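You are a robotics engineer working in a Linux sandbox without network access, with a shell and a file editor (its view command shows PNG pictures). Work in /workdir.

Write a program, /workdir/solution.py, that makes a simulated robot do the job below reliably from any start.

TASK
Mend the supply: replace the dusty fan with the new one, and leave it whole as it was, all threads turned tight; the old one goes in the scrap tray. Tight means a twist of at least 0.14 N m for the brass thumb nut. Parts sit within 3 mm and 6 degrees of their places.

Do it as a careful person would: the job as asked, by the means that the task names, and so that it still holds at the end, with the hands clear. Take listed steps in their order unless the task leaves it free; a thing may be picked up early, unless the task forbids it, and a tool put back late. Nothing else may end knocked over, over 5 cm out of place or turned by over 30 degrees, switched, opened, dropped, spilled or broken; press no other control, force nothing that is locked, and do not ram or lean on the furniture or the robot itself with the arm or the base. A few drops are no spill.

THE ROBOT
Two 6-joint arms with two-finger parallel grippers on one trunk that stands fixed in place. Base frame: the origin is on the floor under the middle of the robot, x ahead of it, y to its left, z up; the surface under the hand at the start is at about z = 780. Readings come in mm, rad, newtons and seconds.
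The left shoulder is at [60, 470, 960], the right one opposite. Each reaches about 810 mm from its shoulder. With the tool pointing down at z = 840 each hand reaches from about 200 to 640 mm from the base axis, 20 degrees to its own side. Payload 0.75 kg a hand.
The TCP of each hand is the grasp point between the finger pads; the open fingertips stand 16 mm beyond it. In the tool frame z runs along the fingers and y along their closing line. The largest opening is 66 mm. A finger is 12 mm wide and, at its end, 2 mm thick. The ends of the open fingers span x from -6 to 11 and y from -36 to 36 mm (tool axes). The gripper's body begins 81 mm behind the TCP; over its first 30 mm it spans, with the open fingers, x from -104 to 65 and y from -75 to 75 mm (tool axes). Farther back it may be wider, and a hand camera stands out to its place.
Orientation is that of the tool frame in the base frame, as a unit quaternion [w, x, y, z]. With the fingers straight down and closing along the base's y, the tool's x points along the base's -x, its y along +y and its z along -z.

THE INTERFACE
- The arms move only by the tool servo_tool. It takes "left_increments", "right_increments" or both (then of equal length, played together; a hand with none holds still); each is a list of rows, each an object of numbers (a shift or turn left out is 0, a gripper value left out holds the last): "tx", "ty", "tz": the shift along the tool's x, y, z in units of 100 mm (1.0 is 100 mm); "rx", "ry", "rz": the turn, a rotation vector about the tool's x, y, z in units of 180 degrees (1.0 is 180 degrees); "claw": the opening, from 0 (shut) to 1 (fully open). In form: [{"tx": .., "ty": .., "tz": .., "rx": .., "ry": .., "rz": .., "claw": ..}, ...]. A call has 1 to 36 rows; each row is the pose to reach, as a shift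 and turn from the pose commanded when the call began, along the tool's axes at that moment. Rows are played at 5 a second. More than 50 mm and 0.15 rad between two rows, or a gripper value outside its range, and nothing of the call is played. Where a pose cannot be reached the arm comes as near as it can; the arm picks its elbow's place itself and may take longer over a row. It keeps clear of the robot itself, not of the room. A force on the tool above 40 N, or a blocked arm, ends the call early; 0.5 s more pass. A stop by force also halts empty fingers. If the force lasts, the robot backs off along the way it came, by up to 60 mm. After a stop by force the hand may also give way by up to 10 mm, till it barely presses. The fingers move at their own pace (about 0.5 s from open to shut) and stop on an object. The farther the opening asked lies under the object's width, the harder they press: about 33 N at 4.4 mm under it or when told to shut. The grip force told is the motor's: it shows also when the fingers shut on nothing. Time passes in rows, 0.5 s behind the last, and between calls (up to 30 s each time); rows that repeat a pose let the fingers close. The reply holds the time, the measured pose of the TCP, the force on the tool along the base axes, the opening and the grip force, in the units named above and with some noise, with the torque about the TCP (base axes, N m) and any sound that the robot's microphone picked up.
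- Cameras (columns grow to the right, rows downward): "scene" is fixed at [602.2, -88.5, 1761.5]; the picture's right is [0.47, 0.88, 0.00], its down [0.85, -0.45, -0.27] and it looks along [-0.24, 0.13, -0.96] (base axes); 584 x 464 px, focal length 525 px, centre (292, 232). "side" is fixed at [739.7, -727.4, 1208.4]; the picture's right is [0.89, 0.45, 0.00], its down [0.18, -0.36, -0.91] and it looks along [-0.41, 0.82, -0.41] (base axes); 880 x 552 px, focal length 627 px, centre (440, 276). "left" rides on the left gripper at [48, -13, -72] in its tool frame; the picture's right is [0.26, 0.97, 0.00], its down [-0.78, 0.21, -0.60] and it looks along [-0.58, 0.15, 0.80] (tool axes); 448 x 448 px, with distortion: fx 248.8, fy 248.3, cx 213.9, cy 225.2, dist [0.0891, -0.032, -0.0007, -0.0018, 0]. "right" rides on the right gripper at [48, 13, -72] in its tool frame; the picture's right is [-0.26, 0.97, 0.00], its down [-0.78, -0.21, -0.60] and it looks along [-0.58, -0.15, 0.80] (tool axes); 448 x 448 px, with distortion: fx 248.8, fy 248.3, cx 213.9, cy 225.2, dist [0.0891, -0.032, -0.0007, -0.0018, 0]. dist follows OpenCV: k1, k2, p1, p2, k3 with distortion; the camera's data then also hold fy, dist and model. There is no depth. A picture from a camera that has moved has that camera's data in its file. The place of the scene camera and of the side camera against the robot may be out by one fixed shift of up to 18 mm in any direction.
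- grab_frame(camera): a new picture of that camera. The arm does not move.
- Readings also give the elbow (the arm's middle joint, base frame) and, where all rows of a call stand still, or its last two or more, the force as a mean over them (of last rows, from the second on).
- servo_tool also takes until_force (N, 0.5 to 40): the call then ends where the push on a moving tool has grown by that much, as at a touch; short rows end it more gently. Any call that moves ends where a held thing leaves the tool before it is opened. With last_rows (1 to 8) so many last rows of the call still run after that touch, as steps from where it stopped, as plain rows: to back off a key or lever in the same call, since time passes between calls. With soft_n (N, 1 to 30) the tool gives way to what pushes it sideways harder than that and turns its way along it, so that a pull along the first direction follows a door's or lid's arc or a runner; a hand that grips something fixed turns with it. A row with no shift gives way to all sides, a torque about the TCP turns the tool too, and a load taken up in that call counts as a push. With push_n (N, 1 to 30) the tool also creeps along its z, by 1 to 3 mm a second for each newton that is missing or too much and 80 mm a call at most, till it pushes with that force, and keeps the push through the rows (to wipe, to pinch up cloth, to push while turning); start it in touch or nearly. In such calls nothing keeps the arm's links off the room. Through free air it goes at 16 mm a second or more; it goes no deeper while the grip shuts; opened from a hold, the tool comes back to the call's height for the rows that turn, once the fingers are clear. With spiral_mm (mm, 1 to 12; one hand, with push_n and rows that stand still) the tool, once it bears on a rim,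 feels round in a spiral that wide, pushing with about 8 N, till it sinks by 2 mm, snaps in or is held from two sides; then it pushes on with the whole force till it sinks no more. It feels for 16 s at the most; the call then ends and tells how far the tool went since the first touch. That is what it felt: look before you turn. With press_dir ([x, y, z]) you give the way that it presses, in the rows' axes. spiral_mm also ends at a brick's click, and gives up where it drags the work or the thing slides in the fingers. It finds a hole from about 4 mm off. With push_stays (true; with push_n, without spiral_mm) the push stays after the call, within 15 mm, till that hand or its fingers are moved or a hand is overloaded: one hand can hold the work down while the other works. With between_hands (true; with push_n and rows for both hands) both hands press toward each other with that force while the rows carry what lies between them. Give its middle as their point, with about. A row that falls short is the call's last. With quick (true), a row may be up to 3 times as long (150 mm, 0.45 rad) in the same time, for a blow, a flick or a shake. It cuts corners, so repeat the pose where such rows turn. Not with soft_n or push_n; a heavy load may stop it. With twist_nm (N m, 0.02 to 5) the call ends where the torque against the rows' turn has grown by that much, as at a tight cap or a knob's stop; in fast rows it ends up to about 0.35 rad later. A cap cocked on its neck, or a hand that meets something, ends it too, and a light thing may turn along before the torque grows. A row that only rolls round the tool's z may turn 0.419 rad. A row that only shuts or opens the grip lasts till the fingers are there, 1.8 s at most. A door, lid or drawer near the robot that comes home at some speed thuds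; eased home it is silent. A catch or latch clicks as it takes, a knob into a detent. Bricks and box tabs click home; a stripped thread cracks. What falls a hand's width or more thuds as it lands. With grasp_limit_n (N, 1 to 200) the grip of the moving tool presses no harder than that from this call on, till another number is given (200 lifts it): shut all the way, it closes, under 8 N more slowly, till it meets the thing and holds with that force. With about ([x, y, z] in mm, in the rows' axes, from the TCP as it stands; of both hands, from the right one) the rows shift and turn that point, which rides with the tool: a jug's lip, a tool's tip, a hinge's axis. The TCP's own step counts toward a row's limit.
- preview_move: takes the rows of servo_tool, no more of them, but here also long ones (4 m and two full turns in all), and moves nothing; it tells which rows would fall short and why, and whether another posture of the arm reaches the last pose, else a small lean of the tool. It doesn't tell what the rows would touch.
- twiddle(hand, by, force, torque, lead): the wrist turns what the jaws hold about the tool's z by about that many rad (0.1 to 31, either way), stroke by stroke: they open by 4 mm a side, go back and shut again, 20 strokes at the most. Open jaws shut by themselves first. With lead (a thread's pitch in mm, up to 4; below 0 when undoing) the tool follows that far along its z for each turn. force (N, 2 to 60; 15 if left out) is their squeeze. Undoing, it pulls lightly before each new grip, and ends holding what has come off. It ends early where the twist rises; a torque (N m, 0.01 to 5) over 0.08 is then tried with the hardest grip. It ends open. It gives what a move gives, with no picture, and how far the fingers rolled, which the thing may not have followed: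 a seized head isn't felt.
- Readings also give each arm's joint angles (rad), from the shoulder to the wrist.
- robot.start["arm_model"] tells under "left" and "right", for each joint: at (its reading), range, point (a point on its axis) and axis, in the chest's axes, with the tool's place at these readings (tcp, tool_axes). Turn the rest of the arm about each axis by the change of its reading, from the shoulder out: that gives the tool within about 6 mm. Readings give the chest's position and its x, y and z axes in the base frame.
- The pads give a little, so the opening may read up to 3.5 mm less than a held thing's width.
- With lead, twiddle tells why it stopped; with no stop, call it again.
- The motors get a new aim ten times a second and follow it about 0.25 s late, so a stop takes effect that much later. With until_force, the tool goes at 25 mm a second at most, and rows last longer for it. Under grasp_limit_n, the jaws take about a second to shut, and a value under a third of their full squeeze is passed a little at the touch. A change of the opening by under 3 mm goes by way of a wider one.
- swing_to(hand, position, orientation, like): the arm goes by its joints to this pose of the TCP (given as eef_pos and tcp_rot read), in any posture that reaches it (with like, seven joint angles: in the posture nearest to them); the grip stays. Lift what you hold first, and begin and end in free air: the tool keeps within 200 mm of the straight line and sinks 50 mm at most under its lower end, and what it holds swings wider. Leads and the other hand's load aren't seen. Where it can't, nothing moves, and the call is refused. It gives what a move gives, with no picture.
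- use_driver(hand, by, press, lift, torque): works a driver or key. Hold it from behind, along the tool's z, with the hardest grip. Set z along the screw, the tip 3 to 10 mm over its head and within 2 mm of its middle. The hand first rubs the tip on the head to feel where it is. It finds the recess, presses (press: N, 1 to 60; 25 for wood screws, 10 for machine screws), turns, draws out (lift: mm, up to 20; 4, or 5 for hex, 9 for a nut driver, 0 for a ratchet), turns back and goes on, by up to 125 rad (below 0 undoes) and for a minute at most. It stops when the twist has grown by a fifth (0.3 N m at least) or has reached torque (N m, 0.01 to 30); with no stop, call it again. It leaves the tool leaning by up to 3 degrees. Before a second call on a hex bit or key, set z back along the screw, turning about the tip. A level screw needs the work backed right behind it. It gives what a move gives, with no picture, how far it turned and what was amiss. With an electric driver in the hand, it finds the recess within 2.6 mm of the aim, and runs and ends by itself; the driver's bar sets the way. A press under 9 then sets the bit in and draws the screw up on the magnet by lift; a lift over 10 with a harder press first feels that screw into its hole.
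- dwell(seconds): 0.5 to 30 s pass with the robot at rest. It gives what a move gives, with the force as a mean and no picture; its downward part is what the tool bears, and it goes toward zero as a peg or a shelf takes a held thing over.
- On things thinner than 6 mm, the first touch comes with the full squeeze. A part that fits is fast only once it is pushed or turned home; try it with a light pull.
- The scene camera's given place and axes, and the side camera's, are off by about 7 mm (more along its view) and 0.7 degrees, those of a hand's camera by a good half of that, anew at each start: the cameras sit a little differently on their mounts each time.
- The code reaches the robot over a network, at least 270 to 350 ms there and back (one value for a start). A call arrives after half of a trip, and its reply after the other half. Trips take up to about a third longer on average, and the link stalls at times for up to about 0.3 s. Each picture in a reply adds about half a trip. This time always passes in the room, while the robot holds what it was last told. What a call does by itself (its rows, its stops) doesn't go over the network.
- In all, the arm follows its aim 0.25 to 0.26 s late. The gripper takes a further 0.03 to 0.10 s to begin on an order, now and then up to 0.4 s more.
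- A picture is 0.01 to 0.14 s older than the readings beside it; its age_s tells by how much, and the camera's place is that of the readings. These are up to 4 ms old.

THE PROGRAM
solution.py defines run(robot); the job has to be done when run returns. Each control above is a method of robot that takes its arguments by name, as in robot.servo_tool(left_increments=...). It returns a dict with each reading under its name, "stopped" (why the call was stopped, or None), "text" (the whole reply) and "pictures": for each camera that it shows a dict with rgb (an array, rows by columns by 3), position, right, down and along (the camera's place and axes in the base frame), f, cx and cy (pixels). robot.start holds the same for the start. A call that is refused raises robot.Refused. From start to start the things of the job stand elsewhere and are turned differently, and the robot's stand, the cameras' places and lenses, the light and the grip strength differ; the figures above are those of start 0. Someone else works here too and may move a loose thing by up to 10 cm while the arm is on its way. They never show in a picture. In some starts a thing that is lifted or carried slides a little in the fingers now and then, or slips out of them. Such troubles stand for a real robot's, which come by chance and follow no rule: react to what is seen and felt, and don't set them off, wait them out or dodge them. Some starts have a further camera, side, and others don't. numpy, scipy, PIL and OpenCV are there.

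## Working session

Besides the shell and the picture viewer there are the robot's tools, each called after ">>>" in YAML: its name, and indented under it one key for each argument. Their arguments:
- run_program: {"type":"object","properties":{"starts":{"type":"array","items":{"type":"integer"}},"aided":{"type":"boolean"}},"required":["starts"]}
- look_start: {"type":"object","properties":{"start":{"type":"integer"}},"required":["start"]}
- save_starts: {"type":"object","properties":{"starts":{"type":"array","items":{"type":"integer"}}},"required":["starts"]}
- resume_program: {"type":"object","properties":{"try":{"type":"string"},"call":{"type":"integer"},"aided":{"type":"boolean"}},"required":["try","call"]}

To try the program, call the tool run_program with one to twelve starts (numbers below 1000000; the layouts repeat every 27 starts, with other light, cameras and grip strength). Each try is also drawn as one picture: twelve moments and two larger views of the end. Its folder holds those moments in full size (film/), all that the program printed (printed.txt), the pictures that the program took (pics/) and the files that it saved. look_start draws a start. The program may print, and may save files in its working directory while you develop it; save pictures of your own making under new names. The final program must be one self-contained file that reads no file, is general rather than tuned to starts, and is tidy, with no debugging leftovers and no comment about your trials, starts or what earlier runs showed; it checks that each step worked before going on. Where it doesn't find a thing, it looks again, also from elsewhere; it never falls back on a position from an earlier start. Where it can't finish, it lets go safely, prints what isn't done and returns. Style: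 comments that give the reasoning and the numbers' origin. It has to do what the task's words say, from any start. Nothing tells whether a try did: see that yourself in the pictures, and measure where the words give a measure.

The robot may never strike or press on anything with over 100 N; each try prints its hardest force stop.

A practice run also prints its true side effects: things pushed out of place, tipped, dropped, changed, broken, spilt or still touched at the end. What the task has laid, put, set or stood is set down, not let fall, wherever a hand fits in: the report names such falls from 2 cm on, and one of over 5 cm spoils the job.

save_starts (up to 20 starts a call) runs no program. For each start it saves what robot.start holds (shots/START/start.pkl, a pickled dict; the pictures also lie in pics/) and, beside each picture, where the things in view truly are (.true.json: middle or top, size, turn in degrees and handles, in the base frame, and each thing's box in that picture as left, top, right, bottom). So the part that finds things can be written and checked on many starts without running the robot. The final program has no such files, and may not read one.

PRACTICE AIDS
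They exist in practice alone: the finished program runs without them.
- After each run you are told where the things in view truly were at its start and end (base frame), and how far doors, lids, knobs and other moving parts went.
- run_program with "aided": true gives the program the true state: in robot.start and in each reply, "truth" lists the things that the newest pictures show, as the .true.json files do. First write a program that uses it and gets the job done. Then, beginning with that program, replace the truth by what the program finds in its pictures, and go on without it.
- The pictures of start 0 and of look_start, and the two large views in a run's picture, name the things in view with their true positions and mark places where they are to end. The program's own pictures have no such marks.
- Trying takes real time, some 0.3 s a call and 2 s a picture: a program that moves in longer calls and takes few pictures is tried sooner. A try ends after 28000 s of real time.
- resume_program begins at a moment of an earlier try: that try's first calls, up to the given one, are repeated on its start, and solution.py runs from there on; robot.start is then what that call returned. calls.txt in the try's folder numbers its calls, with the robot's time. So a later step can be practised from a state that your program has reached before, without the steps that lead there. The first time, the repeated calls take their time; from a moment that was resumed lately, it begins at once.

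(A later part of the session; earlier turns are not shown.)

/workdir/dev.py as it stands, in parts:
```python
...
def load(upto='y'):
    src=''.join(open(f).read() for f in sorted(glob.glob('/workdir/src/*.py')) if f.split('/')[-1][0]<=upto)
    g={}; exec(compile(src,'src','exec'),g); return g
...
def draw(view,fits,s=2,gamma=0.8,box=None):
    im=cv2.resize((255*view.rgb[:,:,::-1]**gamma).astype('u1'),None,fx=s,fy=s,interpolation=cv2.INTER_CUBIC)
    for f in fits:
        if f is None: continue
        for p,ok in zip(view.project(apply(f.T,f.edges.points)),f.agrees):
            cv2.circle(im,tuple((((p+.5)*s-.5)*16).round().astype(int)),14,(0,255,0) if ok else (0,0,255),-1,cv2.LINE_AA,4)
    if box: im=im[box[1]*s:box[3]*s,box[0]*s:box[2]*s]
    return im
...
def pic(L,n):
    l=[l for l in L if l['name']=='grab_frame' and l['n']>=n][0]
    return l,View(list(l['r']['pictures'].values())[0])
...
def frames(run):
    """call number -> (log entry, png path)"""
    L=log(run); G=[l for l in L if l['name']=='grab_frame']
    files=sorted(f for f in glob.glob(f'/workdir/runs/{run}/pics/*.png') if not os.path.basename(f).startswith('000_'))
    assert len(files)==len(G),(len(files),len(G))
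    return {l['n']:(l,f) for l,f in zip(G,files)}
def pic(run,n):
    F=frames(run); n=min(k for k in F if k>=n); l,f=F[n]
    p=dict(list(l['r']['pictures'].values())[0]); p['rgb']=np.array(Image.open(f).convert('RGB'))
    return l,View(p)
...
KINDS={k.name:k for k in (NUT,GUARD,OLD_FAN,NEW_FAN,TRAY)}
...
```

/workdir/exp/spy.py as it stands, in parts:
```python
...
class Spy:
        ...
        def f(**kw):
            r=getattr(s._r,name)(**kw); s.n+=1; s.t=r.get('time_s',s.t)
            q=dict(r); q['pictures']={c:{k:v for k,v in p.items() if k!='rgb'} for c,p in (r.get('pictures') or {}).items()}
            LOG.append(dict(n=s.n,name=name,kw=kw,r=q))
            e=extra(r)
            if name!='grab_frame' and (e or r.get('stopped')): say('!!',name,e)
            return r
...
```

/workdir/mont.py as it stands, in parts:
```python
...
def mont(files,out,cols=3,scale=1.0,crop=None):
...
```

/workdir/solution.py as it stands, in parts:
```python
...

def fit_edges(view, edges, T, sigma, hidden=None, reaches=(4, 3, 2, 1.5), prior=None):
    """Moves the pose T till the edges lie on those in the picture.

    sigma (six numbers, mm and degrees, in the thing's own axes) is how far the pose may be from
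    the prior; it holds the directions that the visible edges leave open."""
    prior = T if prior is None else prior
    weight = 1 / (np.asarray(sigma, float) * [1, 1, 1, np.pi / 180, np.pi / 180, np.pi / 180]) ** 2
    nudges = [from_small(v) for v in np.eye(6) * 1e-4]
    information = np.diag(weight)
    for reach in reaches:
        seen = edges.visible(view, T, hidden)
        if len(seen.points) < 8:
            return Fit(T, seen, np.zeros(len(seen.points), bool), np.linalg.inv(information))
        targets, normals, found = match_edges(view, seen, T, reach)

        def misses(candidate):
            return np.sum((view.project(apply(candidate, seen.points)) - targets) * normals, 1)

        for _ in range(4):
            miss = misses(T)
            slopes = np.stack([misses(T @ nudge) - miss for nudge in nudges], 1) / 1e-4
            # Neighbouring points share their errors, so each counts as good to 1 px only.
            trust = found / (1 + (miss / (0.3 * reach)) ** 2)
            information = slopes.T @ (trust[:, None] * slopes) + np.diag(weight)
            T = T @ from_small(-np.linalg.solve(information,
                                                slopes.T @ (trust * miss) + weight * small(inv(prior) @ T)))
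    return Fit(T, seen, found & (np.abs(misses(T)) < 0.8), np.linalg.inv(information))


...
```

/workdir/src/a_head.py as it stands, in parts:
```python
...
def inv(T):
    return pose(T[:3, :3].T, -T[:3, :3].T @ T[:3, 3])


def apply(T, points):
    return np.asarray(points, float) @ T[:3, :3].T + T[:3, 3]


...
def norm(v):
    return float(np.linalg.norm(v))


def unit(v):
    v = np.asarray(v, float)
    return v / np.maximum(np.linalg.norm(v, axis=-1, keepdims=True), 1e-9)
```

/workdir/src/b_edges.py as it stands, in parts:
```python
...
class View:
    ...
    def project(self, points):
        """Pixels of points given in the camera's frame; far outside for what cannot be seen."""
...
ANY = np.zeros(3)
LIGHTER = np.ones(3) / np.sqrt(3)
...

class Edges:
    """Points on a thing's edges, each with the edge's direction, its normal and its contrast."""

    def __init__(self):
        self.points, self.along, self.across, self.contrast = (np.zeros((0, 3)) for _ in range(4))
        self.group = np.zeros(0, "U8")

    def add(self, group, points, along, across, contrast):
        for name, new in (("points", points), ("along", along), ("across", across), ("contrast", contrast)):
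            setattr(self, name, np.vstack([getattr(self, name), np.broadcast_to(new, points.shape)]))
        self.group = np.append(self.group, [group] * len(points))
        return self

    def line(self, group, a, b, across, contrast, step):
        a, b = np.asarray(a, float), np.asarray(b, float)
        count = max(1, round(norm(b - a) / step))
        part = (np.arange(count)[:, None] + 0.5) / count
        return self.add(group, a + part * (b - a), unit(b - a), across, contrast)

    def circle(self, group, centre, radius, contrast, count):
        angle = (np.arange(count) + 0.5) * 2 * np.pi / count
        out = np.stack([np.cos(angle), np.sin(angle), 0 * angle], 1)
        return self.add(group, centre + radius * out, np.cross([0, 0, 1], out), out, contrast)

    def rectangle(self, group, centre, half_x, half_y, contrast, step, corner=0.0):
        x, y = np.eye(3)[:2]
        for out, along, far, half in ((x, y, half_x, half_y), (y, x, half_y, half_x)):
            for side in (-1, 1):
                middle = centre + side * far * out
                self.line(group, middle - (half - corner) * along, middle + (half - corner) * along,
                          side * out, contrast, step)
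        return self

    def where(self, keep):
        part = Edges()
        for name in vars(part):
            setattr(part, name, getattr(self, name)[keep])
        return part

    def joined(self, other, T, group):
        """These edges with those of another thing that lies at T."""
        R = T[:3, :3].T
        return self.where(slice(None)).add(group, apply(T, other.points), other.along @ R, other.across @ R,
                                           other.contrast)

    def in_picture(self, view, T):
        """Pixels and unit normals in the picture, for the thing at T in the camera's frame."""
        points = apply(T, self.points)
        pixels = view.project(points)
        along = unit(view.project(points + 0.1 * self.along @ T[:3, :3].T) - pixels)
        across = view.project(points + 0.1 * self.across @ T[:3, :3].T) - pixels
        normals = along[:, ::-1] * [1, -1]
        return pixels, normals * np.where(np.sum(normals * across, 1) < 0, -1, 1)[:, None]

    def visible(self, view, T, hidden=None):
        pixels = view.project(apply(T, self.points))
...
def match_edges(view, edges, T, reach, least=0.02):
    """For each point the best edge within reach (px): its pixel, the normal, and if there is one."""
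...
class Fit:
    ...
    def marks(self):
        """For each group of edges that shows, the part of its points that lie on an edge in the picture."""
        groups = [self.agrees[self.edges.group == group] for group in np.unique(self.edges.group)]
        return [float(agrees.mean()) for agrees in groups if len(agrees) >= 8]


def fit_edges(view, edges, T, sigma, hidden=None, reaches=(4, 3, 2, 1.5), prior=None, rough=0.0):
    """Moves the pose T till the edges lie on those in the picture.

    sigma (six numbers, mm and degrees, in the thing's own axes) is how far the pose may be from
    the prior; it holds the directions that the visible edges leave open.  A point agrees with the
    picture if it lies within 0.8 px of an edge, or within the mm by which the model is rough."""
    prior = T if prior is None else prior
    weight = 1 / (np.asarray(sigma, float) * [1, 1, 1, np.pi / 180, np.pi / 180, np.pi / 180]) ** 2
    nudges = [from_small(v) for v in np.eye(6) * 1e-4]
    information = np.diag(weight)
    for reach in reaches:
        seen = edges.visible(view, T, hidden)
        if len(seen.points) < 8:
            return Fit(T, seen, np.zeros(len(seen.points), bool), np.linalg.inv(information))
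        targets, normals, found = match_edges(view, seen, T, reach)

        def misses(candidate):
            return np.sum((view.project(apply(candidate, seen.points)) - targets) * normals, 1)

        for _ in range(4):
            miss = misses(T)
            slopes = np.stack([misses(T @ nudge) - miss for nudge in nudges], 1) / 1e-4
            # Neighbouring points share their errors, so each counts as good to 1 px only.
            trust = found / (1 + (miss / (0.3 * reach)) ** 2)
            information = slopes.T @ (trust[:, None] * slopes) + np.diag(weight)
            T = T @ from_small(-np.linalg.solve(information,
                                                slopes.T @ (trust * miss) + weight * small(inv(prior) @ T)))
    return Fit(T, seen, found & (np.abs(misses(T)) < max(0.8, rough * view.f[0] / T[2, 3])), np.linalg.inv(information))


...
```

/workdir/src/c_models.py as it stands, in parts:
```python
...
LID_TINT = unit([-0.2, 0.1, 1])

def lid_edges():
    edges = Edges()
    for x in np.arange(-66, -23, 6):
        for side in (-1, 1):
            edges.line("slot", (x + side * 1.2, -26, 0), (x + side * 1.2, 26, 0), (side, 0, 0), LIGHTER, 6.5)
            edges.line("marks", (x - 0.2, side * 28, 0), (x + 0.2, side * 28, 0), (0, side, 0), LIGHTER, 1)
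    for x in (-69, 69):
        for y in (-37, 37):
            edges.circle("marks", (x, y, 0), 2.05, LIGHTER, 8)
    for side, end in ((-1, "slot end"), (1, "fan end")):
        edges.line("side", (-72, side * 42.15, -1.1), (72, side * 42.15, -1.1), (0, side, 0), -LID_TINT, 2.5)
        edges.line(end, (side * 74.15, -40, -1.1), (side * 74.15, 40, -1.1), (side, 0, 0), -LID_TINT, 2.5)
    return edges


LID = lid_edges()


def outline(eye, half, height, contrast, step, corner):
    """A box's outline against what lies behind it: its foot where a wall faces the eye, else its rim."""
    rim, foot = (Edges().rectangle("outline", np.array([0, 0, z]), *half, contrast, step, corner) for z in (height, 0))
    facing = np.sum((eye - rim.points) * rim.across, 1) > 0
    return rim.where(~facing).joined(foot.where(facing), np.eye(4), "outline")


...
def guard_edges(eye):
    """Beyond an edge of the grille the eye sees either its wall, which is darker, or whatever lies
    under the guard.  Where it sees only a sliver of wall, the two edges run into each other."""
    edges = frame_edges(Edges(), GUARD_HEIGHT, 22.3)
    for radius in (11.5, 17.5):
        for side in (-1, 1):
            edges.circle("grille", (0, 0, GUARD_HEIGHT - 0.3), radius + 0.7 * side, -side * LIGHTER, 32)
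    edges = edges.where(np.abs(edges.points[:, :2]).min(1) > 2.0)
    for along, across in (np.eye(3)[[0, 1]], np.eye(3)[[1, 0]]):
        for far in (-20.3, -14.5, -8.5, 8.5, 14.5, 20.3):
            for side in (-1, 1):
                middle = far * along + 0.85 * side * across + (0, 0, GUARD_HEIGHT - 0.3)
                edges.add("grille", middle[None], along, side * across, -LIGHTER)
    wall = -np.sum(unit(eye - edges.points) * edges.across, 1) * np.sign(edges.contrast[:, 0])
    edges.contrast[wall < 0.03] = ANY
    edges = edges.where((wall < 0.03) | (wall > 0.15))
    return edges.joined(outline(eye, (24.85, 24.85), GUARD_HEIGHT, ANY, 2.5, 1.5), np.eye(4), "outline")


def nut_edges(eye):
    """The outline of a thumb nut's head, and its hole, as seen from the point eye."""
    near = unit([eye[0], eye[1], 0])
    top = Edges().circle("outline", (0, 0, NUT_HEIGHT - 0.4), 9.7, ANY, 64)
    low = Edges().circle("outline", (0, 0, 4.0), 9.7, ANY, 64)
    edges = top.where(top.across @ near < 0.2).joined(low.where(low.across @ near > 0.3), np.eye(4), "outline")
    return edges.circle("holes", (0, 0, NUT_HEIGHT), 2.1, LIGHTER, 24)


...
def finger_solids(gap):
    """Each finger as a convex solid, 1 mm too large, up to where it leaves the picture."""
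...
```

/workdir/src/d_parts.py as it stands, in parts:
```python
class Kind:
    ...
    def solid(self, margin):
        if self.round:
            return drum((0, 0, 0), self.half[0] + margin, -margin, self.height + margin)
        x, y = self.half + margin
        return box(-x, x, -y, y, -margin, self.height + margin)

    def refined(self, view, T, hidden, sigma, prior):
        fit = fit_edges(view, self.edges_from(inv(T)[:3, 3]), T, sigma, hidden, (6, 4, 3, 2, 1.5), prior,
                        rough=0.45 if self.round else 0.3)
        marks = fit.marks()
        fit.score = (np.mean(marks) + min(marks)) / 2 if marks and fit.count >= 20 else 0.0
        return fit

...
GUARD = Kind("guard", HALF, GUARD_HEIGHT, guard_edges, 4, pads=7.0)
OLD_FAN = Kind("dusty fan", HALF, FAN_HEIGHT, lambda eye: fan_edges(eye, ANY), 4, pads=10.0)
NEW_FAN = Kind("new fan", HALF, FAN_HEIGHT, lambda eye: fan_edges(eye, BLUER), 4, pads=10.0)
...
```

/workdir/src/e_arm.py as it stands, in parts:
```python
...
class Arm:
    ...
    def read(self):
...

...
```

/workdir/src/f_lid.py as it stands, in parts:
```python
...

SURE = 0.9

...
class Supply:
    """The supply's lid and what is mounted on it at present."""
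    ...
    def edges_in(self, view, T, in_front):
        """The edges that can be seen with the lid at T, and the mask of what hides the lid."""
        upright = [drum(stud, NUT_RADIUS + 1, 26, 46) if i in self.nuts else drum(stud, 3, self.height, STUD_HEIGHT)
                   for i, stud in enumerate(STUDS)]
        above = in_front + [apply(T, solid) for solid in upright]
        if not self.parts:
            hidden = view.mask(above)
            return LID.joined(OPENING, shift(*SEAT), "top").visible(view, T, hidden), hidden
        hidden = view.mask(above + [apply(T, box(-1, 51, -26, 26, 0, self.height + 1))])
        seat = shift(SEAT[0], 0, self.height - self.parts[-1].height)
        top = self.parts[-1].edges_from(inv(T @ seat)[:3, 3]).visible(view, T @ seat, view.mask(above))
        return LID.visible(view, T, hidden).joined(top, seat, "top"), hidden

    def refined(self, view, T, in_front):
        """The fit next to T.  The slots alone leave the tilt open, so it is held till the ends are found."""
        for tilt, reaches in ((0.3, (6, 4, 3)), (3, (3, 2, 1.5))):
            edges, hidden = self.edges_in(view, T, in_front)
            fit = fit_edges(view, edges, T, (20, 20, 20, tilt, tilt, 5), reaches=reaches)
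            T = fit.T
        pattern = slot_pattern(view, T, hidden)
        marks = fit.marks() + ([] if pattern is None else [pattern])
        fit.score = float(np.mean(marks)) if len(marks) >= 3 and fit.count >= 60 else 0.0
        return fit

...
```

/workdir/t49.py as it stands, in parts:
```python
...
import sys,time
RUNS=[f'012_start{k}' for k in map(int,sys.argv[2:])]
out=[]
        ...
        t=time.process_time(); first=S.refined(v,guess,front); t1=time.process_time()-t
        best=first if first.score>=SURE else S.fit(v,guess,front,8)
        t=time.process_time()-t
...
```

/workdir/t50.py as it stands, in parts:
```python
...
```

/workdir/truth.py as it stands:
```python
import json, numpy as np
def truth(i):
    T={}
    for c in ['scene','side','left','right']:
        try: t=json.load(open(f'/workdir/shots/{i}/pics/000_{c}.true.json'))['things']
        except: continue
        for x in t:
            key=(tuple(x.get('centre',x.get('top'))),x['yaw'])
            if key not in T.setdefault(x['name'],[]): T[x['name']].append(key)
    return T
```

View /workdir/v/m.png

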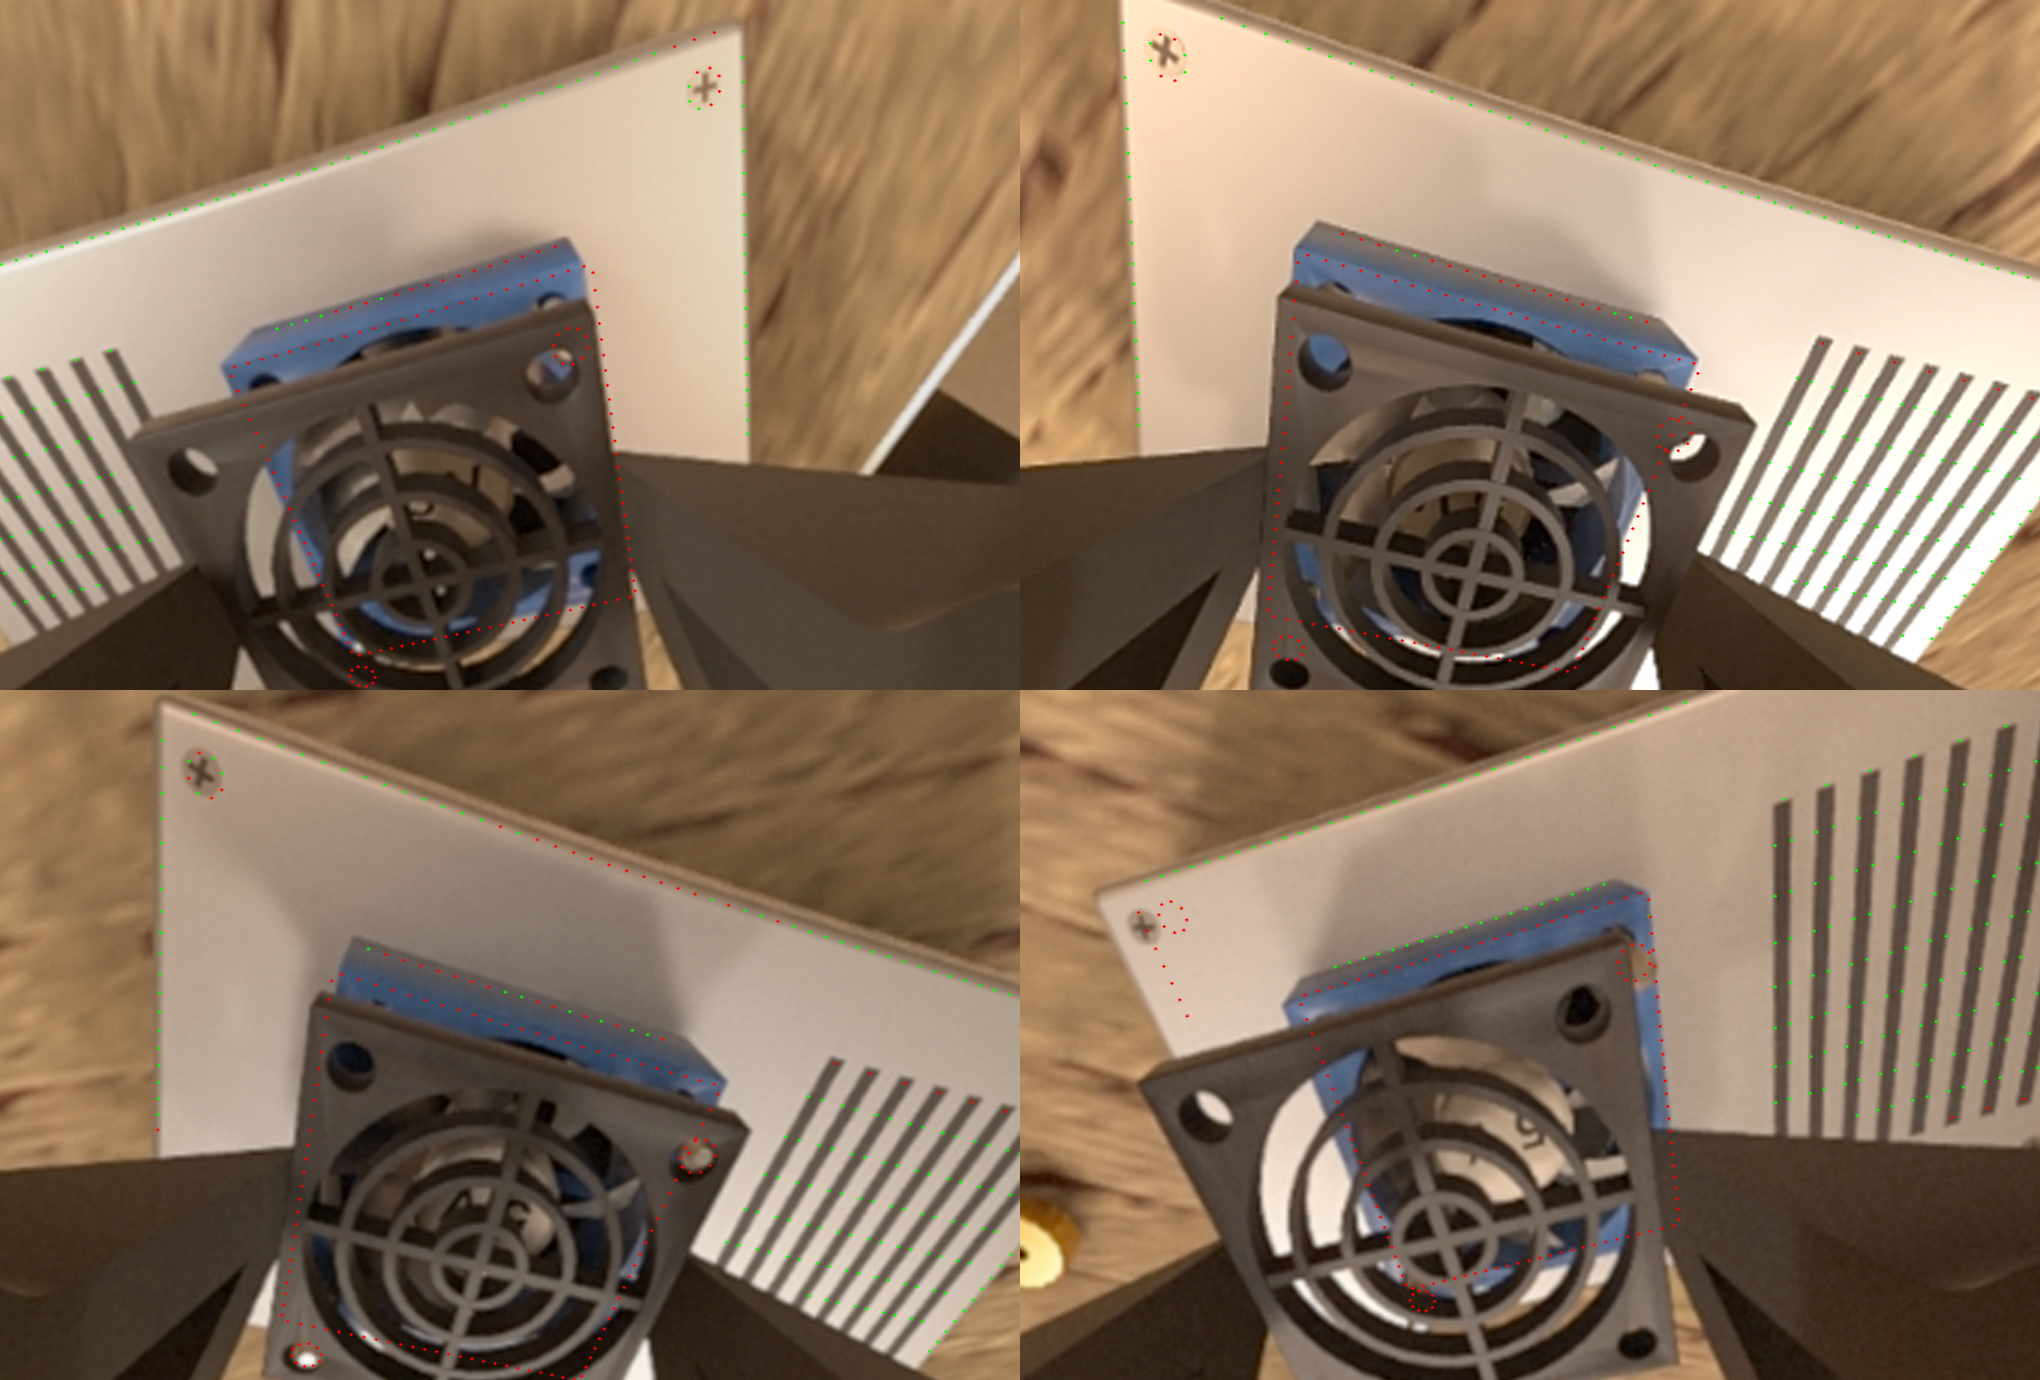

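```bash
cd /workdir && python3 - <<'EOF'
p='src/b_edges.py'; s=open(p).read()
a=s.index('class Edges'); b=s.index('    def in_picture')
s=s[:a]+'''class Edges:
    """Points on a thing's edges.  Each has the edge's direction, its normal, its contrast, and the
    mm by which the picture's edge may differ from it (rough)."""

    def __init__(self):
        self.points, self.along, self.across, self.contrast = (np.zeros((0, 3)) for _ in range(4))
        self.group, self.rough = np.zeros(0, "U8"), np.zeros(0)

    def add(self, group, points, along, across, contrast, rough=0.0):
        for name, new in (("points", points), ("along", along), ("across", across), ("contrast", contrast)):
            setattr(self, name, np.vstack([getattr(self, name), np.broadcast_to(new, points.shape)]))
        self.group = np.append(self.group, [group] * len(points))
        self.rough = np.append(self.rough, np.broadcast_to(rough, len(points)))
        return self

    def line(self, group, a, b, across, contrast, step, rough=0.0):
        a, b = np.asarray(a, float), np.asarray(b, float)
        count = max(1, round(norm(b - a) / step))
        part = (np.arange(count)[:, None] + 0.5) / count
        return self.add(group, a + part * (b - a), unit(b - a), across, contrast, rough)

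    def circle(self, group, centre, radius, contrast, count, rough=0.3):
        angle = (np.arange(count) + 0.5) * 2 * np.pi / count
        out = np.stack([np.cos(angle), np.sin(angle), 0 * angle], 1)
        return self.add(group, centre + radius * out, np.cross([0, 0, 1], out), out, contrast, rough)

    def rectangle(self, group, centre, half_x, half_y, contrast, step, corner):
        x, y = np.eye(3)[:2]
        for out, along, far, half in ((x, y, half_x, half_y), (y, x, half_y, half_x)):
            for side in (-1, 1):
                middle = centre + side * far * out
                self.line(group, middle - (half - corner) * along, middle + (half - corner) * along,
                          side * out, contrast, step, 0.3)
        return self

    def where(self, keep):
        part = Edges()
        for name in vars(part):
            setattr(part, name, getattr(self, name)[keep])
        return part

    def joined(self, other, T, group):
        """These edges with those of another thing that lies at T."""
        R = T[:3, :3].T
        return self.where(slice(None)).add(group, apply(T, other.points), other.along @ R, other.across @ R,
                                           other.contrast, other.rough)

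'''+s[b:]
s=s.replace(', prior=None, rough=0.0):',', prior=None):')
s=s.replace('''  A point agrees with the
    picture if it lies within 0.8 px of an edge, or within the mm by which the model is rough."""''','"""')
s=s.replace('''        targets, normals, found = match_edges(view, seen, T, reach)
''','''        targets, normals, found = match_edges(view, seen, T, reach)
        rough = seen.rough * view.f[0] / apply(T, seen.points)[:, 2]
''')
s=s.replace('''            # Neighbouring points share their errors, so each counts as good to 1 px only.
            trust = found / (1 + (miss / (0.3 * reach)) ** 2)''','''            # Neighbouring points share their errors, so each counts as good to 1 px at best.
            trust = found / (1 + (miss / (0.3 * reach + rough / 2)) ** 2) / (1 + 3 * rough ** 2)''')
s=s.replace("max(0.8, rough * view.f[0] / T[2, 3])","np.hypot(0.7, rough)").replace("if len(agrees) >= 8]","if len(agrees) >= 5]")
open(p,'w').write(s)
p='src/c_models.py'; s=open(p).read()
a=s.index('def lid_edges'); b=s.index('def outline')
s=s[:a]+'''def lid_edges(eye):
    """The lid's rim has a chamfer of 1.2 mm, of which the light picks out the one edge or the other;
    the more the eye looks at the wall, the farther apart they appear."""
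    edges = Edges()
    for side, end in ((-1, "slot end"), (1, "fan end")):
        for x in np.arange(-66, -23, 6):
            edges.line("slot", (x + side * 1.2, -26, 0), (x + side * 1.2, 26, 0), (side, 0, 0), LIGHTER, 6.5)
            edges.line("marks", (x - 0.6, side * 28, 0), (x + 0.6, side * 28, 0), (0, side, 0), LIGHTER, 0.6, 0.1)
        for y in (-37, 37):
            edges.circle("marks", (side * 69, y, 0), 2.05, LIGHTER, 8, 0.5)
        for group, middle, half in (("side", (0, side * 42.4, -0.6), (72, 0, 0)), (end, (side * 74.4, 0, -0.6), (0, 40, 0))):
            middle, out = np.array(middle), unit(np.multiply(middle, (1, 1, 0)))
            rough = 0.6 * np.clip(1 + (eye - middle) @ out / eye[2], 0.3, 1.5)
            edges.line(group, middle - half, middle + half, out, -LID_TINT, 2.5, rough)
    return edges


'''+s[b:]
s=s.replace('9.7, ANY, 64)','9.7, ANY, 64, 0.45)').replace('2.1, LIGHTER, 24)','2.1, LIGHTER, 24, 0.4)')
s=s.replace("along, side * across, -LIGHTER)","along, side * across, -LIGHTER, 0.3)")
open(p,'w').write(s)
p='src/d_parts.py'; s=open(p).read()
s=s.replace(''', prior,
                        rough=0.45 if self.round else 0.3)''',''', prior)''')
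open(p,'w').write(s)
p='src/f_lid.py'; s=open(p).read()
s=s.replace('''        above = in_front''','''        lid = lid_edges(inv(T)[:3, 3])
        above = in_front''').replace('LID.joined','lid.joined').replace('LID.visible','lid.visible').replace('SURE = 0.9','SURE = 0.88')
open(p,'w').write(s)
EOF
sed -i 's/if f\[.held.\] or n%5==0 else/if (f["held"] in ("guard","new fan") and n%3==0) or n%15==0 else/; s/S.fit(v,guess,front,8)/S.fit(v,guess,front,8)\n        if best.score<0.7: best=S.fit(v,guess,front,36)/' t49.py
sed -i 's/for d in sorted(D,key=lambda d:d\[.score.\]-(d/for d in sorted([d for d in D if d["rival"]],key=lambda d:d["score"]-(d/' t50.py
export OMP_NUM_THREADS=1 OPENBLAS_NUM_THREADS=1; time (python3 t49.py lidA.pkl 0 1 3 10 & python3 t49.py lidB.pkl 6 7 19 24; wait); python3 t50.py
```

```text
553
492
best score pct [0.6  0.69 0.71 0.84 0.9 ] searched 0.46220095693779906 time [0.04 0.31]
rival pct [0.6  0.71 0.79 0.81 0.85]
margin [0.   0.04 0.19 0.76]
jump z pct [0.13 0.52 2.89 7.61] xy [ 0.33  1.76  8.99 34.76]
6 522 guard 0.81 fan end:1.00/22 marks:0.88/24 side:0.98/54 slot:0.98/81 slot end:0.00/18 top:1.00/19 p0.82 
      | rival 0.81 fan end:1.00/21 marks:0.92/24 side:1.00/52 slot:1.00/88 slot end:0.00/15 top:0.74/19 p0.99 [-3.3 -0.4  7.6]
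7 450 guard 0.77 fan end:1.00/21 marks:0.86/28 side:0.60/55 slot:1.00/98 slot end:0.95/21 top:0.00/19 p0.97 
      | rival 0.76 fan end:1.00/23 marks:0.69/32 side:0.95/57 slot:0.97/88 slot end:0.00/24 top:0.90/21 p0.83 [ 3.2  0.6 -8.3]
6 414 guard 0.71 fan end:1.00/8 marks:0.97/37 side:1.00/42 slot:1.00/121 slot end:0.00/8 top:0.00/19 p0.97 
      | rival 0.69 fan end:0.00/8 marks:0.84/37 side:1.00/42 slot:1.00/121 slot end:0.00/7 top:1.00/19 p0.97 [0.4 0.1 2.5]
6 402 guard 0.71 fan end:1.00/8 marks:0.97/35 side:1.00/42 slot:1.00/122 slot end:0.00/9 top:0.00/19 p0.97 
      | rival 0.69 fan end:0.00/8 marks:0.83/35 side:1.00/42 slot:1.00/122 slot end:0.00/9 top:1.00/19 p0.97 [0.4 0.1 2.5]
6 408 guard 0.71 fan end:1.00/8 marks:0.97/33 side:1.00/43 slot:1.00/119 slot end:0.00/9 top:0.00/19 p0.97 
      | rival 0.68 fan end:0.00/8 marks:0.82/34 side:1.00/43 slot:1.00/121 slot end:0.00/8 top:1.00/19 p0.97 [0.4 0.1 2.5]
7 375 guard 0.81 fan end:1.00/20 marks:0.91/32 side:0.52/58 slot:1.00/89 slot end:1.00/24 top:0.26/19 p0.97 
      | rival 0.79 fan end:0.00/21 marks:0.69/32 side:0.97/58 slot:1.00/93 slot end:0.88/24 top:1.00/19 p0.97 [-3.3  0.4 -7.6]
6 141 guard 0.81 fan end:1.00/23 marks:0.88/24 side:1.00/54 slot:0.97/80 slot end:0.00/20 top:1.00/19 p0.82 
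      | rival 0.79 fan end:1.00/22 marks:0.88/24 side:1.00/51 slot:1.00/88 slot end:0.06/17 top:0.58/19 p0.99 [-3.2 -0.6  7.5]
6 420 guard 0.70 fan end:1.00/19 marks:0.97/33 side:1.00/42 slot:1.00/118 slot end:0.00/15 top:0.00/19 p0.95 
      | rival 0.68 fan end:0.00/12 marks:0.82/33 side:0.98/42 slot:1.00/119 slot end:0.00/15 top:1.00/19 p0.95 [0.6 0.2 3.5]
24 350 None 0.60 fan end:0.00/24 marks:0.78/32 side:0.57/67 slot:0.95/101 slot end:0.00/12 top:0.90/173 p0.99
0 291 None 0.62 fan end:0.00/18 marks:0.67/27 side:0.69/62 slot:1.00/72 slot end:0.00/6 top:1.00/175 p0.98
1 197 None 0.63 fan end:0.00/16 marks:0.65/23 side:0.86/63 slot:0.89/75 slot end:0.08/12 top:0.94/170 p0.97
3 201 None 0.63 fan end:0.00/18 marks:0.72/39 side:0.29/72 slot:0.93/87 slot end:0.50/20 top:1.00/173 p0.99
1 199 None 0.64 fan end:0.00/15 marks:0.74/23 side:0.67/61 slot:0.95/66 slot end:0.25/8 top:0.92/163 p0.98
1 359 None 0.66 fan end:0.00/16 marks:0.78/23 side:0.82/62 slot:0.92/73 slot end:0.17/12 top:0.98/171 p0.96
1 201 None 0.67 fan end:0.07/15 marks:0.74/23 side:0.72/60 slot:0.93/67 slot end:0.38/8 top:0.90/164 p0.98
1 203 None 0.68 fan end:0.00/16 marks:0.75/24 side:0.81/64 slot:0.89/75 slot end:0.38/13 top:0.94/172 p0.97
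jump 6 143 guard 0.75 fan end:1.00/25 marks:0.75/28 side:0.44/55 slot:1.00/83 slot end:0.04/23 top:1.00/28 p0.99 [ 3.41  1.16 -7.61]
jump 6 522 guard 0.81 fan end:1.00/22 marks:0.88/24 side:0.98/54 slot:0.98/81 slot end:0.00/18 top:1.00/19 p0.82 [-3.15 -0.34  7.54]
jump 6 141 guard 0.81 fan end:1.00/23 marks:0.88/24 side:1.00/54 slot:0.97/80 slot end:0.00/20 top:1.00/19 p0.82 [-2.39 -1.11  7.32]
jump 24 386 guard 0.77 fan end:1.00/21 marks:0.56/41 side:1.00/56 slot:0.90/119 slot end:0.13/31 top:1.00/19 p0.80 [-5.52 -1.18  7.08]
jump 24 395 None 0.79 fan end:1.00/32 marks:0.81/47 side:0.90/63 slot:0.83/121 slot end:0.03/30 top:0.93/241 p0.99 [ 5.79  1.71 -6.62]
jump 7 646 None 0.98 fan end:1.00/23 marks:0.97/32 side:1.00/74 slot:1.00/105 top:0.92/159 p0.96 [0.44 0.25 6.17]
real	3m33.422s
user	6m1.716s
sys	0m2.729s
```

```bash
cd /workdir && cat > t52.py <<'EOF'
from dev import *
import collections
RUNS=[f'012_start{k}' for k in (0,1,3,6,7,10,19,24)]
rows=collections.defaultdict(list)
for run in RUNS:
    for n,(l,_) in sorted(frames(run).items()):
        fs=[f for f in l.get('fits',[]) if f['kind']=='lid']
        if not fs or fs[0]['held'] in('guard','new fan','dusty fan') or fs[0]['score']<0.9: continue
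        f=fs[0]; l,v=pic(run,n)
        S=Supply(np.eye(4)); S.parts=[KINDS[p] for p in f['parts']]; S.nuts=f['nuts']
        front=[apply(f['mount'],s) for s in finger_solids(f['gap'])]+([apply(f['mount']@f['hold'],KINDS[f['held']].solid(1.5))] if f['held'] else [])
        e=S.edges_in(v,f['T'],front)[0]; rim=np.isin(e.group,('side','fan end','slot end'))
        if (e.group=='top').sum()<100 and S.parts or (e.group=='slot').sum()<60: continue
        fit=fit_edges(v,e.where(~rim),f['T'],(20,20,20,5,5,5),reaches=(2,1.5)); T=fit.T; eye=inv(T)[:3,3]
        o=e.where(rim); o.points=o.points*[1,1,0]
        half=np.where(o.group=='side',43,75); o.points=o.points+o.across*(half-1.2-np.sum(o.points*o.across,1))[:,None]
        t,nr,found=match_edges(v,o,T,4,0.02); pix=v.project(apply(T,o.points))
        scale=np.abs(np.sum((v.project(apply(T,o.points+o.across))-pix)*nr,1)); off=np.sum((t-pix)*nr,1)/scale
        tan=np.sum((eye-o.points)*o.across,1)/eye[2]
        for g,a,b,c in zip(o.group,tan,off,found):
            if c: rows[str(g)].append((a,b,int(run[9:])))
for g,r in rows.items():
    r=np.array(r); print(g)
    for lo in np.arange(-1.4,0.7,0.2):
        c=(r[:,0]>=lo)&(r[:,0]<lo+.2)
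        if c.sum()>50: print(f'  tan {lo+.1:+.1f} n={c.sum():5d}',np.percentile(r[c,1],[5,25,50,75,95]),[round(float(np.median(r[c&(r[:,2]==k),1])),2) for k in np.unique(r[c,2])])
EOF
python3 t52.py
```

```text
side
  tan -0.9 n=  463 [-1.16 -0.51 -0.13 -0.03  0.28] [-0.94, -0.03, -0.06, 0.12, -0.13, -0.42]
  tan -0.7 n= 1239 [-0.9  -0.48 -0.16  0.09  0.34] [-0.66, -0.01, -0.56, 0.11, 0.1, 0.17, 0.01, -0.45]
  tan -0.5 n= 2857 [-0.85 -0.47 -0.18  0.15  0.46] [-0.39, -0.12, -0.25, 0.27, -0.35, 0.51, -0.18, -0.27]
  tan -0.3 n= 1674 [-0.41 -0.19 -0.08  0.32  0.56] [0.08, -0.4, -0.46, 0.14, 0.38, -0.08]
  tan -0.1 n= 2842 [-0.38  0.04  0.2   0.37  0.53] [0.38, -0.01, -0.44, 0.35, 0.34, 0.16, 0.18, 0.34]
  tan +0.1 n= 5330 [-0.43  0.15  0.44  0.71  0.93] [0.36, 0.67, -0.27, 0.04, 0.19, 0.17, 0.73, 0.52]
  tan +0.3 n=  166 [-0.38  0.42  0.47  0.61  0.76] [0.46, 0.53]
slot end
  tan -1.1 n=  205 [-1.23 -0.96 -0.64 -0.48 -0.27] [-0.72, -0.39, -0.42, -1.12, -0.63]
  tan -0.9 n=  594 [-0.93 -0.57 -0.35 -0.2   0.11] [-0.37, -0.17, -0.3, -0.96, -0.43, -0.74]
  tan -0.7 n=  888 [-0.8  -0.53 -0.32 -0.14  0.11] [-0.05, -0.11, -0.19, -0.62, -0.3, -0.16, -0.64, -0.49]
  tan -0.5 n= 1315 [-0.6  -0.48 -0.32 -0.1   0.35] [-0.06, -0.12, -0.35, -0.0, -0.48, -0.36]
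  tan -0.3 n=   98 [-0.51 -0.33 -0.28  0.05  0.42] [0.24, -0.31, -0.29]
  tan -0.1 n=  128 [-0.39  0.26  0.32  0.38  0.48] [0.34, 0.13]
fan end
  tan -0.7 n=  947 [-0.64 -0.51 -0.38 -0.23  0.22] [-0.04, 0.64, -0.34, -0.46, 0.06, -0.19, -0.55]
  tan -0.5 n=  724 [-1.13 -0.5  -0.3  -0.04  0.24] [-0.43, -0.43, -0.03, -0.08, -0.76]
  tan -0.3 n= 2563 [-0.48 -0.28 -0.12  0.1   0.47] [-0.05, 0.19, -0.11, 0.04, -0.19, -0.08, -0.34, -0.31]
  tan -0.1 n=   53 [-0.26 -0.18 -0.14 -0.09 -0.07] [-0.14]
```

```bash
cd /workdir && python3 - <<'EOF'
p='src/c_models.py'; s=open(p).read()
a=s.index('def lid_edges'); b=s.index('def outline')
s=s[:a]+'''def lid_edges():
    """The lid's rim is rounded, and the light decides where its edge appears, to about 0.5 mm."""
    edges = Edges()
    for side, end in ((-1, "slot end"), (1, "fan end")):
        for x in np.arange(-66, -23, 6):
            edges.line("slot", (x + side * 1.2, -26, 0), (x + side * 1.2, 26, 0), (side, 0, 0), LIGHTER, 6.5)
            edges.line("marks", (x - 0.6, side * 28, 0), (x + 0.6, side * 28, 0), (0, side, 0), LIGHTER, 0.6, 0.1)
        for y in (-37, 37):
            edges.circle("marks", (side * 69, y, 0), 2.05, LIGHTER, 8, 0.5)
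        edges.line("side", (-72, side * 42.15, -1.1), (72, side * 42.15, -1.1), (0, side, 0), -LID_TINT, 2.5, 0.6)
        edges.line(end, (side * 74.15, -40, -1.1), (side * 74.15, 40, -1.1), (side, 0, 0), -LID_TINT, 2.5, 0.45)
    return edges


LID = lid_edges()


'''+s[b:]
open(p,'w').write(s)
p='src/f_lid.py'; s=open(p).read()
s=s.replace('''        lid = lid_edges(inv(T)[:3, 3])
''','').replace('lid.joined','LID.joined').replace('lid.visible','LID.visible')
open(p,'w').write(s)
EOF
export OMP_NUM_THREADS=1 OPENBLAS_NUM_THREADS=1; time (python3 t49.py lidA.pkl 0 1 3 10 & python3 t49.py lidB.pkl 6 7 19 24; wait); python3 t50.py
```

```text
492
553
best score pct [0.71 0.76 0.81 0.9  0.95] searched 0.21339712918660286 time [0.04 0.13]
rival pct [0.61 0.73 0.82 0.86 0.91]
margin [-0.11  0.03  0.24  0.85]
jump z pct [0.12 0.42 2.25 9.94] xy [ 0.32  1.65  8.85 34.61]
19 366 guard 0.80 fan end:0.00/8 marks:0.60/20 side:1.00/32 slot:1.00/116 slot end:1.00/19 top:1.00/19 p0.98 
      | rival 0.91 fan end:1.00/8 marks:1.00/20 side:1.00/32 slot:1.00/115 slot end:1.00/19 top:0.37/19 p0.98 [0.8 0.2 5.5]
7 456 guard 0.79 fan end:1.00/21 marks:0.96/28 side:0.62/55 slot:1.00/96 slot end:1.00/21 top:0.00/19 p0.97 
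      | rival 0.80 fan end:0.00/22 marks:0.69/29 side:0.96/56 slot:1.00/99 slot end:1.00/22 top:1.00/19 p0.97 [-2.5  0.6 -6.4]
7 450 guard 0.79 fan end:1.00/21 marks:1.00/28 side:0.56/55 slot:1.00/96 slot end:1.00/21 top:0.00/19 p0.97 
      | rival 0.79 fan end:0.00/22 marks:0.72/29 side:0.86/56 slot:1.00/99 slot end:1.00/21 top:0.96/25 p0.98 [-2.2  0.5 -5.8]
6 402 guard 0.85 fan end:1.00/8 marks:1.00/34 side:1.00/42 slot:1.00/121 slot end:1.00/10 top:0.00/19 p0.97 
      | rival 0.85 fan end:0.12/8 marks:0.83/35 side:1.00/42 slot:1.00/122 slot end:1.00/10 top:1.00/19 p0.97 [0.3 0.  1.9]
6 408 guard 0.85 fan end:1.00/8 marks:1.00/33 side:1.00/43 slot:1.00/119 slot end:1.00/10 top:0.00/19 p0.97 
      | rival 0.85 fan end:0.12/8 marks:0.82/34 side:1.00/43 slot:1.00/121 slot end:1.00/9 top:1.00/19 p0.97 [0.3 0.  1.7]
7 381 guard 0.81 fan end:0.00/22 marks:0.69/32 side:1.00/58 slot:1.00/96 slot end:1.00/24 top:1.00/19 p0.97 
      | rival 0.79 fan end:1.00/22 marks:0.66/32 side:1.00/58 slot:0.98/85 slot end:0.08/24 top:1.00/19 p0.83 [ 5.9  0.1 -0.5]
7 375 guard 0.81 fan end:0.00/21 marks:0.72/32 side:1.00/58 slot:1.00/92 slot end:1.00/24 top:1.00/19 p0.97 
      | rival 0.79 fan end:1.00/22 marks:0.66/32 side:1.00/58 slot:0.97/79 slot end:0.08/24 top:1.00/19 p0.82 [ 5.7  0.1 -1.1]
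6 414 guard 0.85 fan end:1.00/8 marks:1.00/37 side:1.00/42 slot:1.00/121 slot end:1.00/9 top:0.00/19 p0.97 
      | rival 0.83 fan end:0.00/8 marks:0.84/37 side:1.00/42 slot:1.00/122 slot end:1.00/8 top:1.00/19 p0.97 [0.4 0.  2. ]
24 8 None 0.71 fan end:0.36/11 marks:0.62/39 side:0.98/98 slot:0.99/92 slot end:0.00/1 top:0.44/158 p0.85
3 203 None 0.72 fan end:0.13/15 marks:0.79/28 side:0.24/55 slot:0.90/62 slot end:1.00/6 top:0.99/169 p1.00
3 205 None 0.73 fan end:0.07/14 marks:0.80/25 side:0.30/54 slot:0.93/61 slot end:1.00/6 top:1.00/170 p1.00
3 346 new fan 0.75 fan end:1.00/22 marks:0.84/32 side:0.44/54 slot:1.00/91 slot end:1.00/26 top:0.00/10 p0.99
3 332 new fan 0.76 fan end:1.00/22 marks:0.84/32 side:0.46/56 slot:1.00/87 slot end:1.00/26 top:0.00/8 p0.99
3 338 new fan 0.76 fan end:1.00/22 marks:0.88/32 side:0.44/55 slot:1.00/89 slot end:1.00/26 top:0.00/8 p0.99
3 348 new fan 0.76 fan end:1.00/23 marks:0.88/32 side:0.44/54 slot:1.00/92 slot end:1.00/26 top:0.00/10 p0.99
3 342 new fan 0.76 fan end:1.00/22 marks:0.88/32 side:0.45/56 slot:1.00/88 slot end:1.00/26 top:0.00/8 p0.99
jump 7 371 guard 0.79 fan end:1.00/23 marks:0.66/32 side:1.00/58 slot:0.97/70 slot end:0.08/25 top:1.00/19 p0.80 [-3.45 -3.34  9.94]
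jump 7 444 guard 0.85 fan end:1.00/23 marks:0.91/32 side:0.25/57 slot:1.00/96 slot end:1.00/24 top:0.82/33 p0.97 [ 2.56  1.12 -8.34]
jump 7 442 guard 0.79 fan end:1.00/22 marks:0.62/32 side:1.00/58 slot:0.97/79 slot end:0.08/24 top:1.00/19 p0.82 [-3.61 -2.58  8.07]
jump 7 393 guard 0.86 fan end:1.00/22 marks:0.94/32 side:0.25/57 slot:1.00/98 slot end:1.00/24 top:0.87/30 p0.97 [-2.88  1.09 -7.25]
jump 7 646 None 0.97 fan end:1.00/23 marks:0.97/32 side:1.00/74 slot:1.00/105 top:0.90/160 p0.96 [0.61 0.59 5.77]
jump 19 376 guard 0.98 fan end:1.00/18 marks:0.91/22 side:1.00/32 slot:1.00/91 top:0.00/3 p0.98 [ 4.38  0.12 -5.75]
real	1m29.133s
user	2m52.487s
sys	0m1.235s
```

```bash
cd /workdir && python3 - <<'EOF'
p='src/f_lid.py'; s=open(p).read()
s=s.replace('''.joined(top, seat, "top"), hidden

    def refined''','''.joined(top.where(top.points[:, 2] > 0), seat, "top"), hidden

    def refined''').replace('(3, (3, 2, 1.5))','(2, (3, 2, 1.5))')
open(p,'w').write(s)
EOF
cat > t51.py <<'EOF'
from dev import *
import sys
D=pickle.load(open('lidA.pkl','rb'))+pickle.load(open('lidB.pkl','rb'))
ims=[]
for run,n in [('012_start3',203),('012_start3',338),('012_start24',8),('012_start7',450)]:
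    d=[d for d in D if d['run']==run and d['n']==n][0]; f=d['f']
    l,v=pic(run,n); S=Supply(np.eye(4)); S.parts=[KINDS[p] for p in f['parts']]; S.nuts=f['nuts']
    front=[apply(f['mount'],s) for s in finger_solids(f['gap'])]+([apply(f['mount']@f['hold'],KINDS[f['held']].solid(1.5))] if f['held'] else [])
    fit=S.refined(v,d['T'],front); print(run,n,fit.marks(),d['off'],np.sqrt(np.diag(fit.spread))[:3])
    ims.append(draw(v,[fit],s=2,gamma=.7,box=(0,0,448,300)))
mont.mont(ims,'/workdir/v/m.png',2,1)
EOF
python3 t51.py
```

```text
012_start3 203 [0.13333333333333333, 0.8214285714285714, 0.2545454545454545, 0.9032258064516129, 1.0, 0.9866666666666667] [-0.13  0.84 -0.66] [0.08 0.11 0.13]
012_start3 338 [1.0, 0.875, 0.43636363636363634, 1.0, 1.0, 0.0] [0.17 0.22 0.15] [0.15 0.1  0.24]
012_start24 8 [0.1, 0.6153846153846154, 0.979381443298969, 0.9787234042553191, 0.43356643356643354] [5.97 0.04 0.1 ] [0.05 0.07 0.28]
012_start7 450 [1.0, 0.9642857142857143, 0.5818181818181818, 1.0, 1.0] [-1.78  0.55 -4.57] [0.14 0.09 0.23]
```

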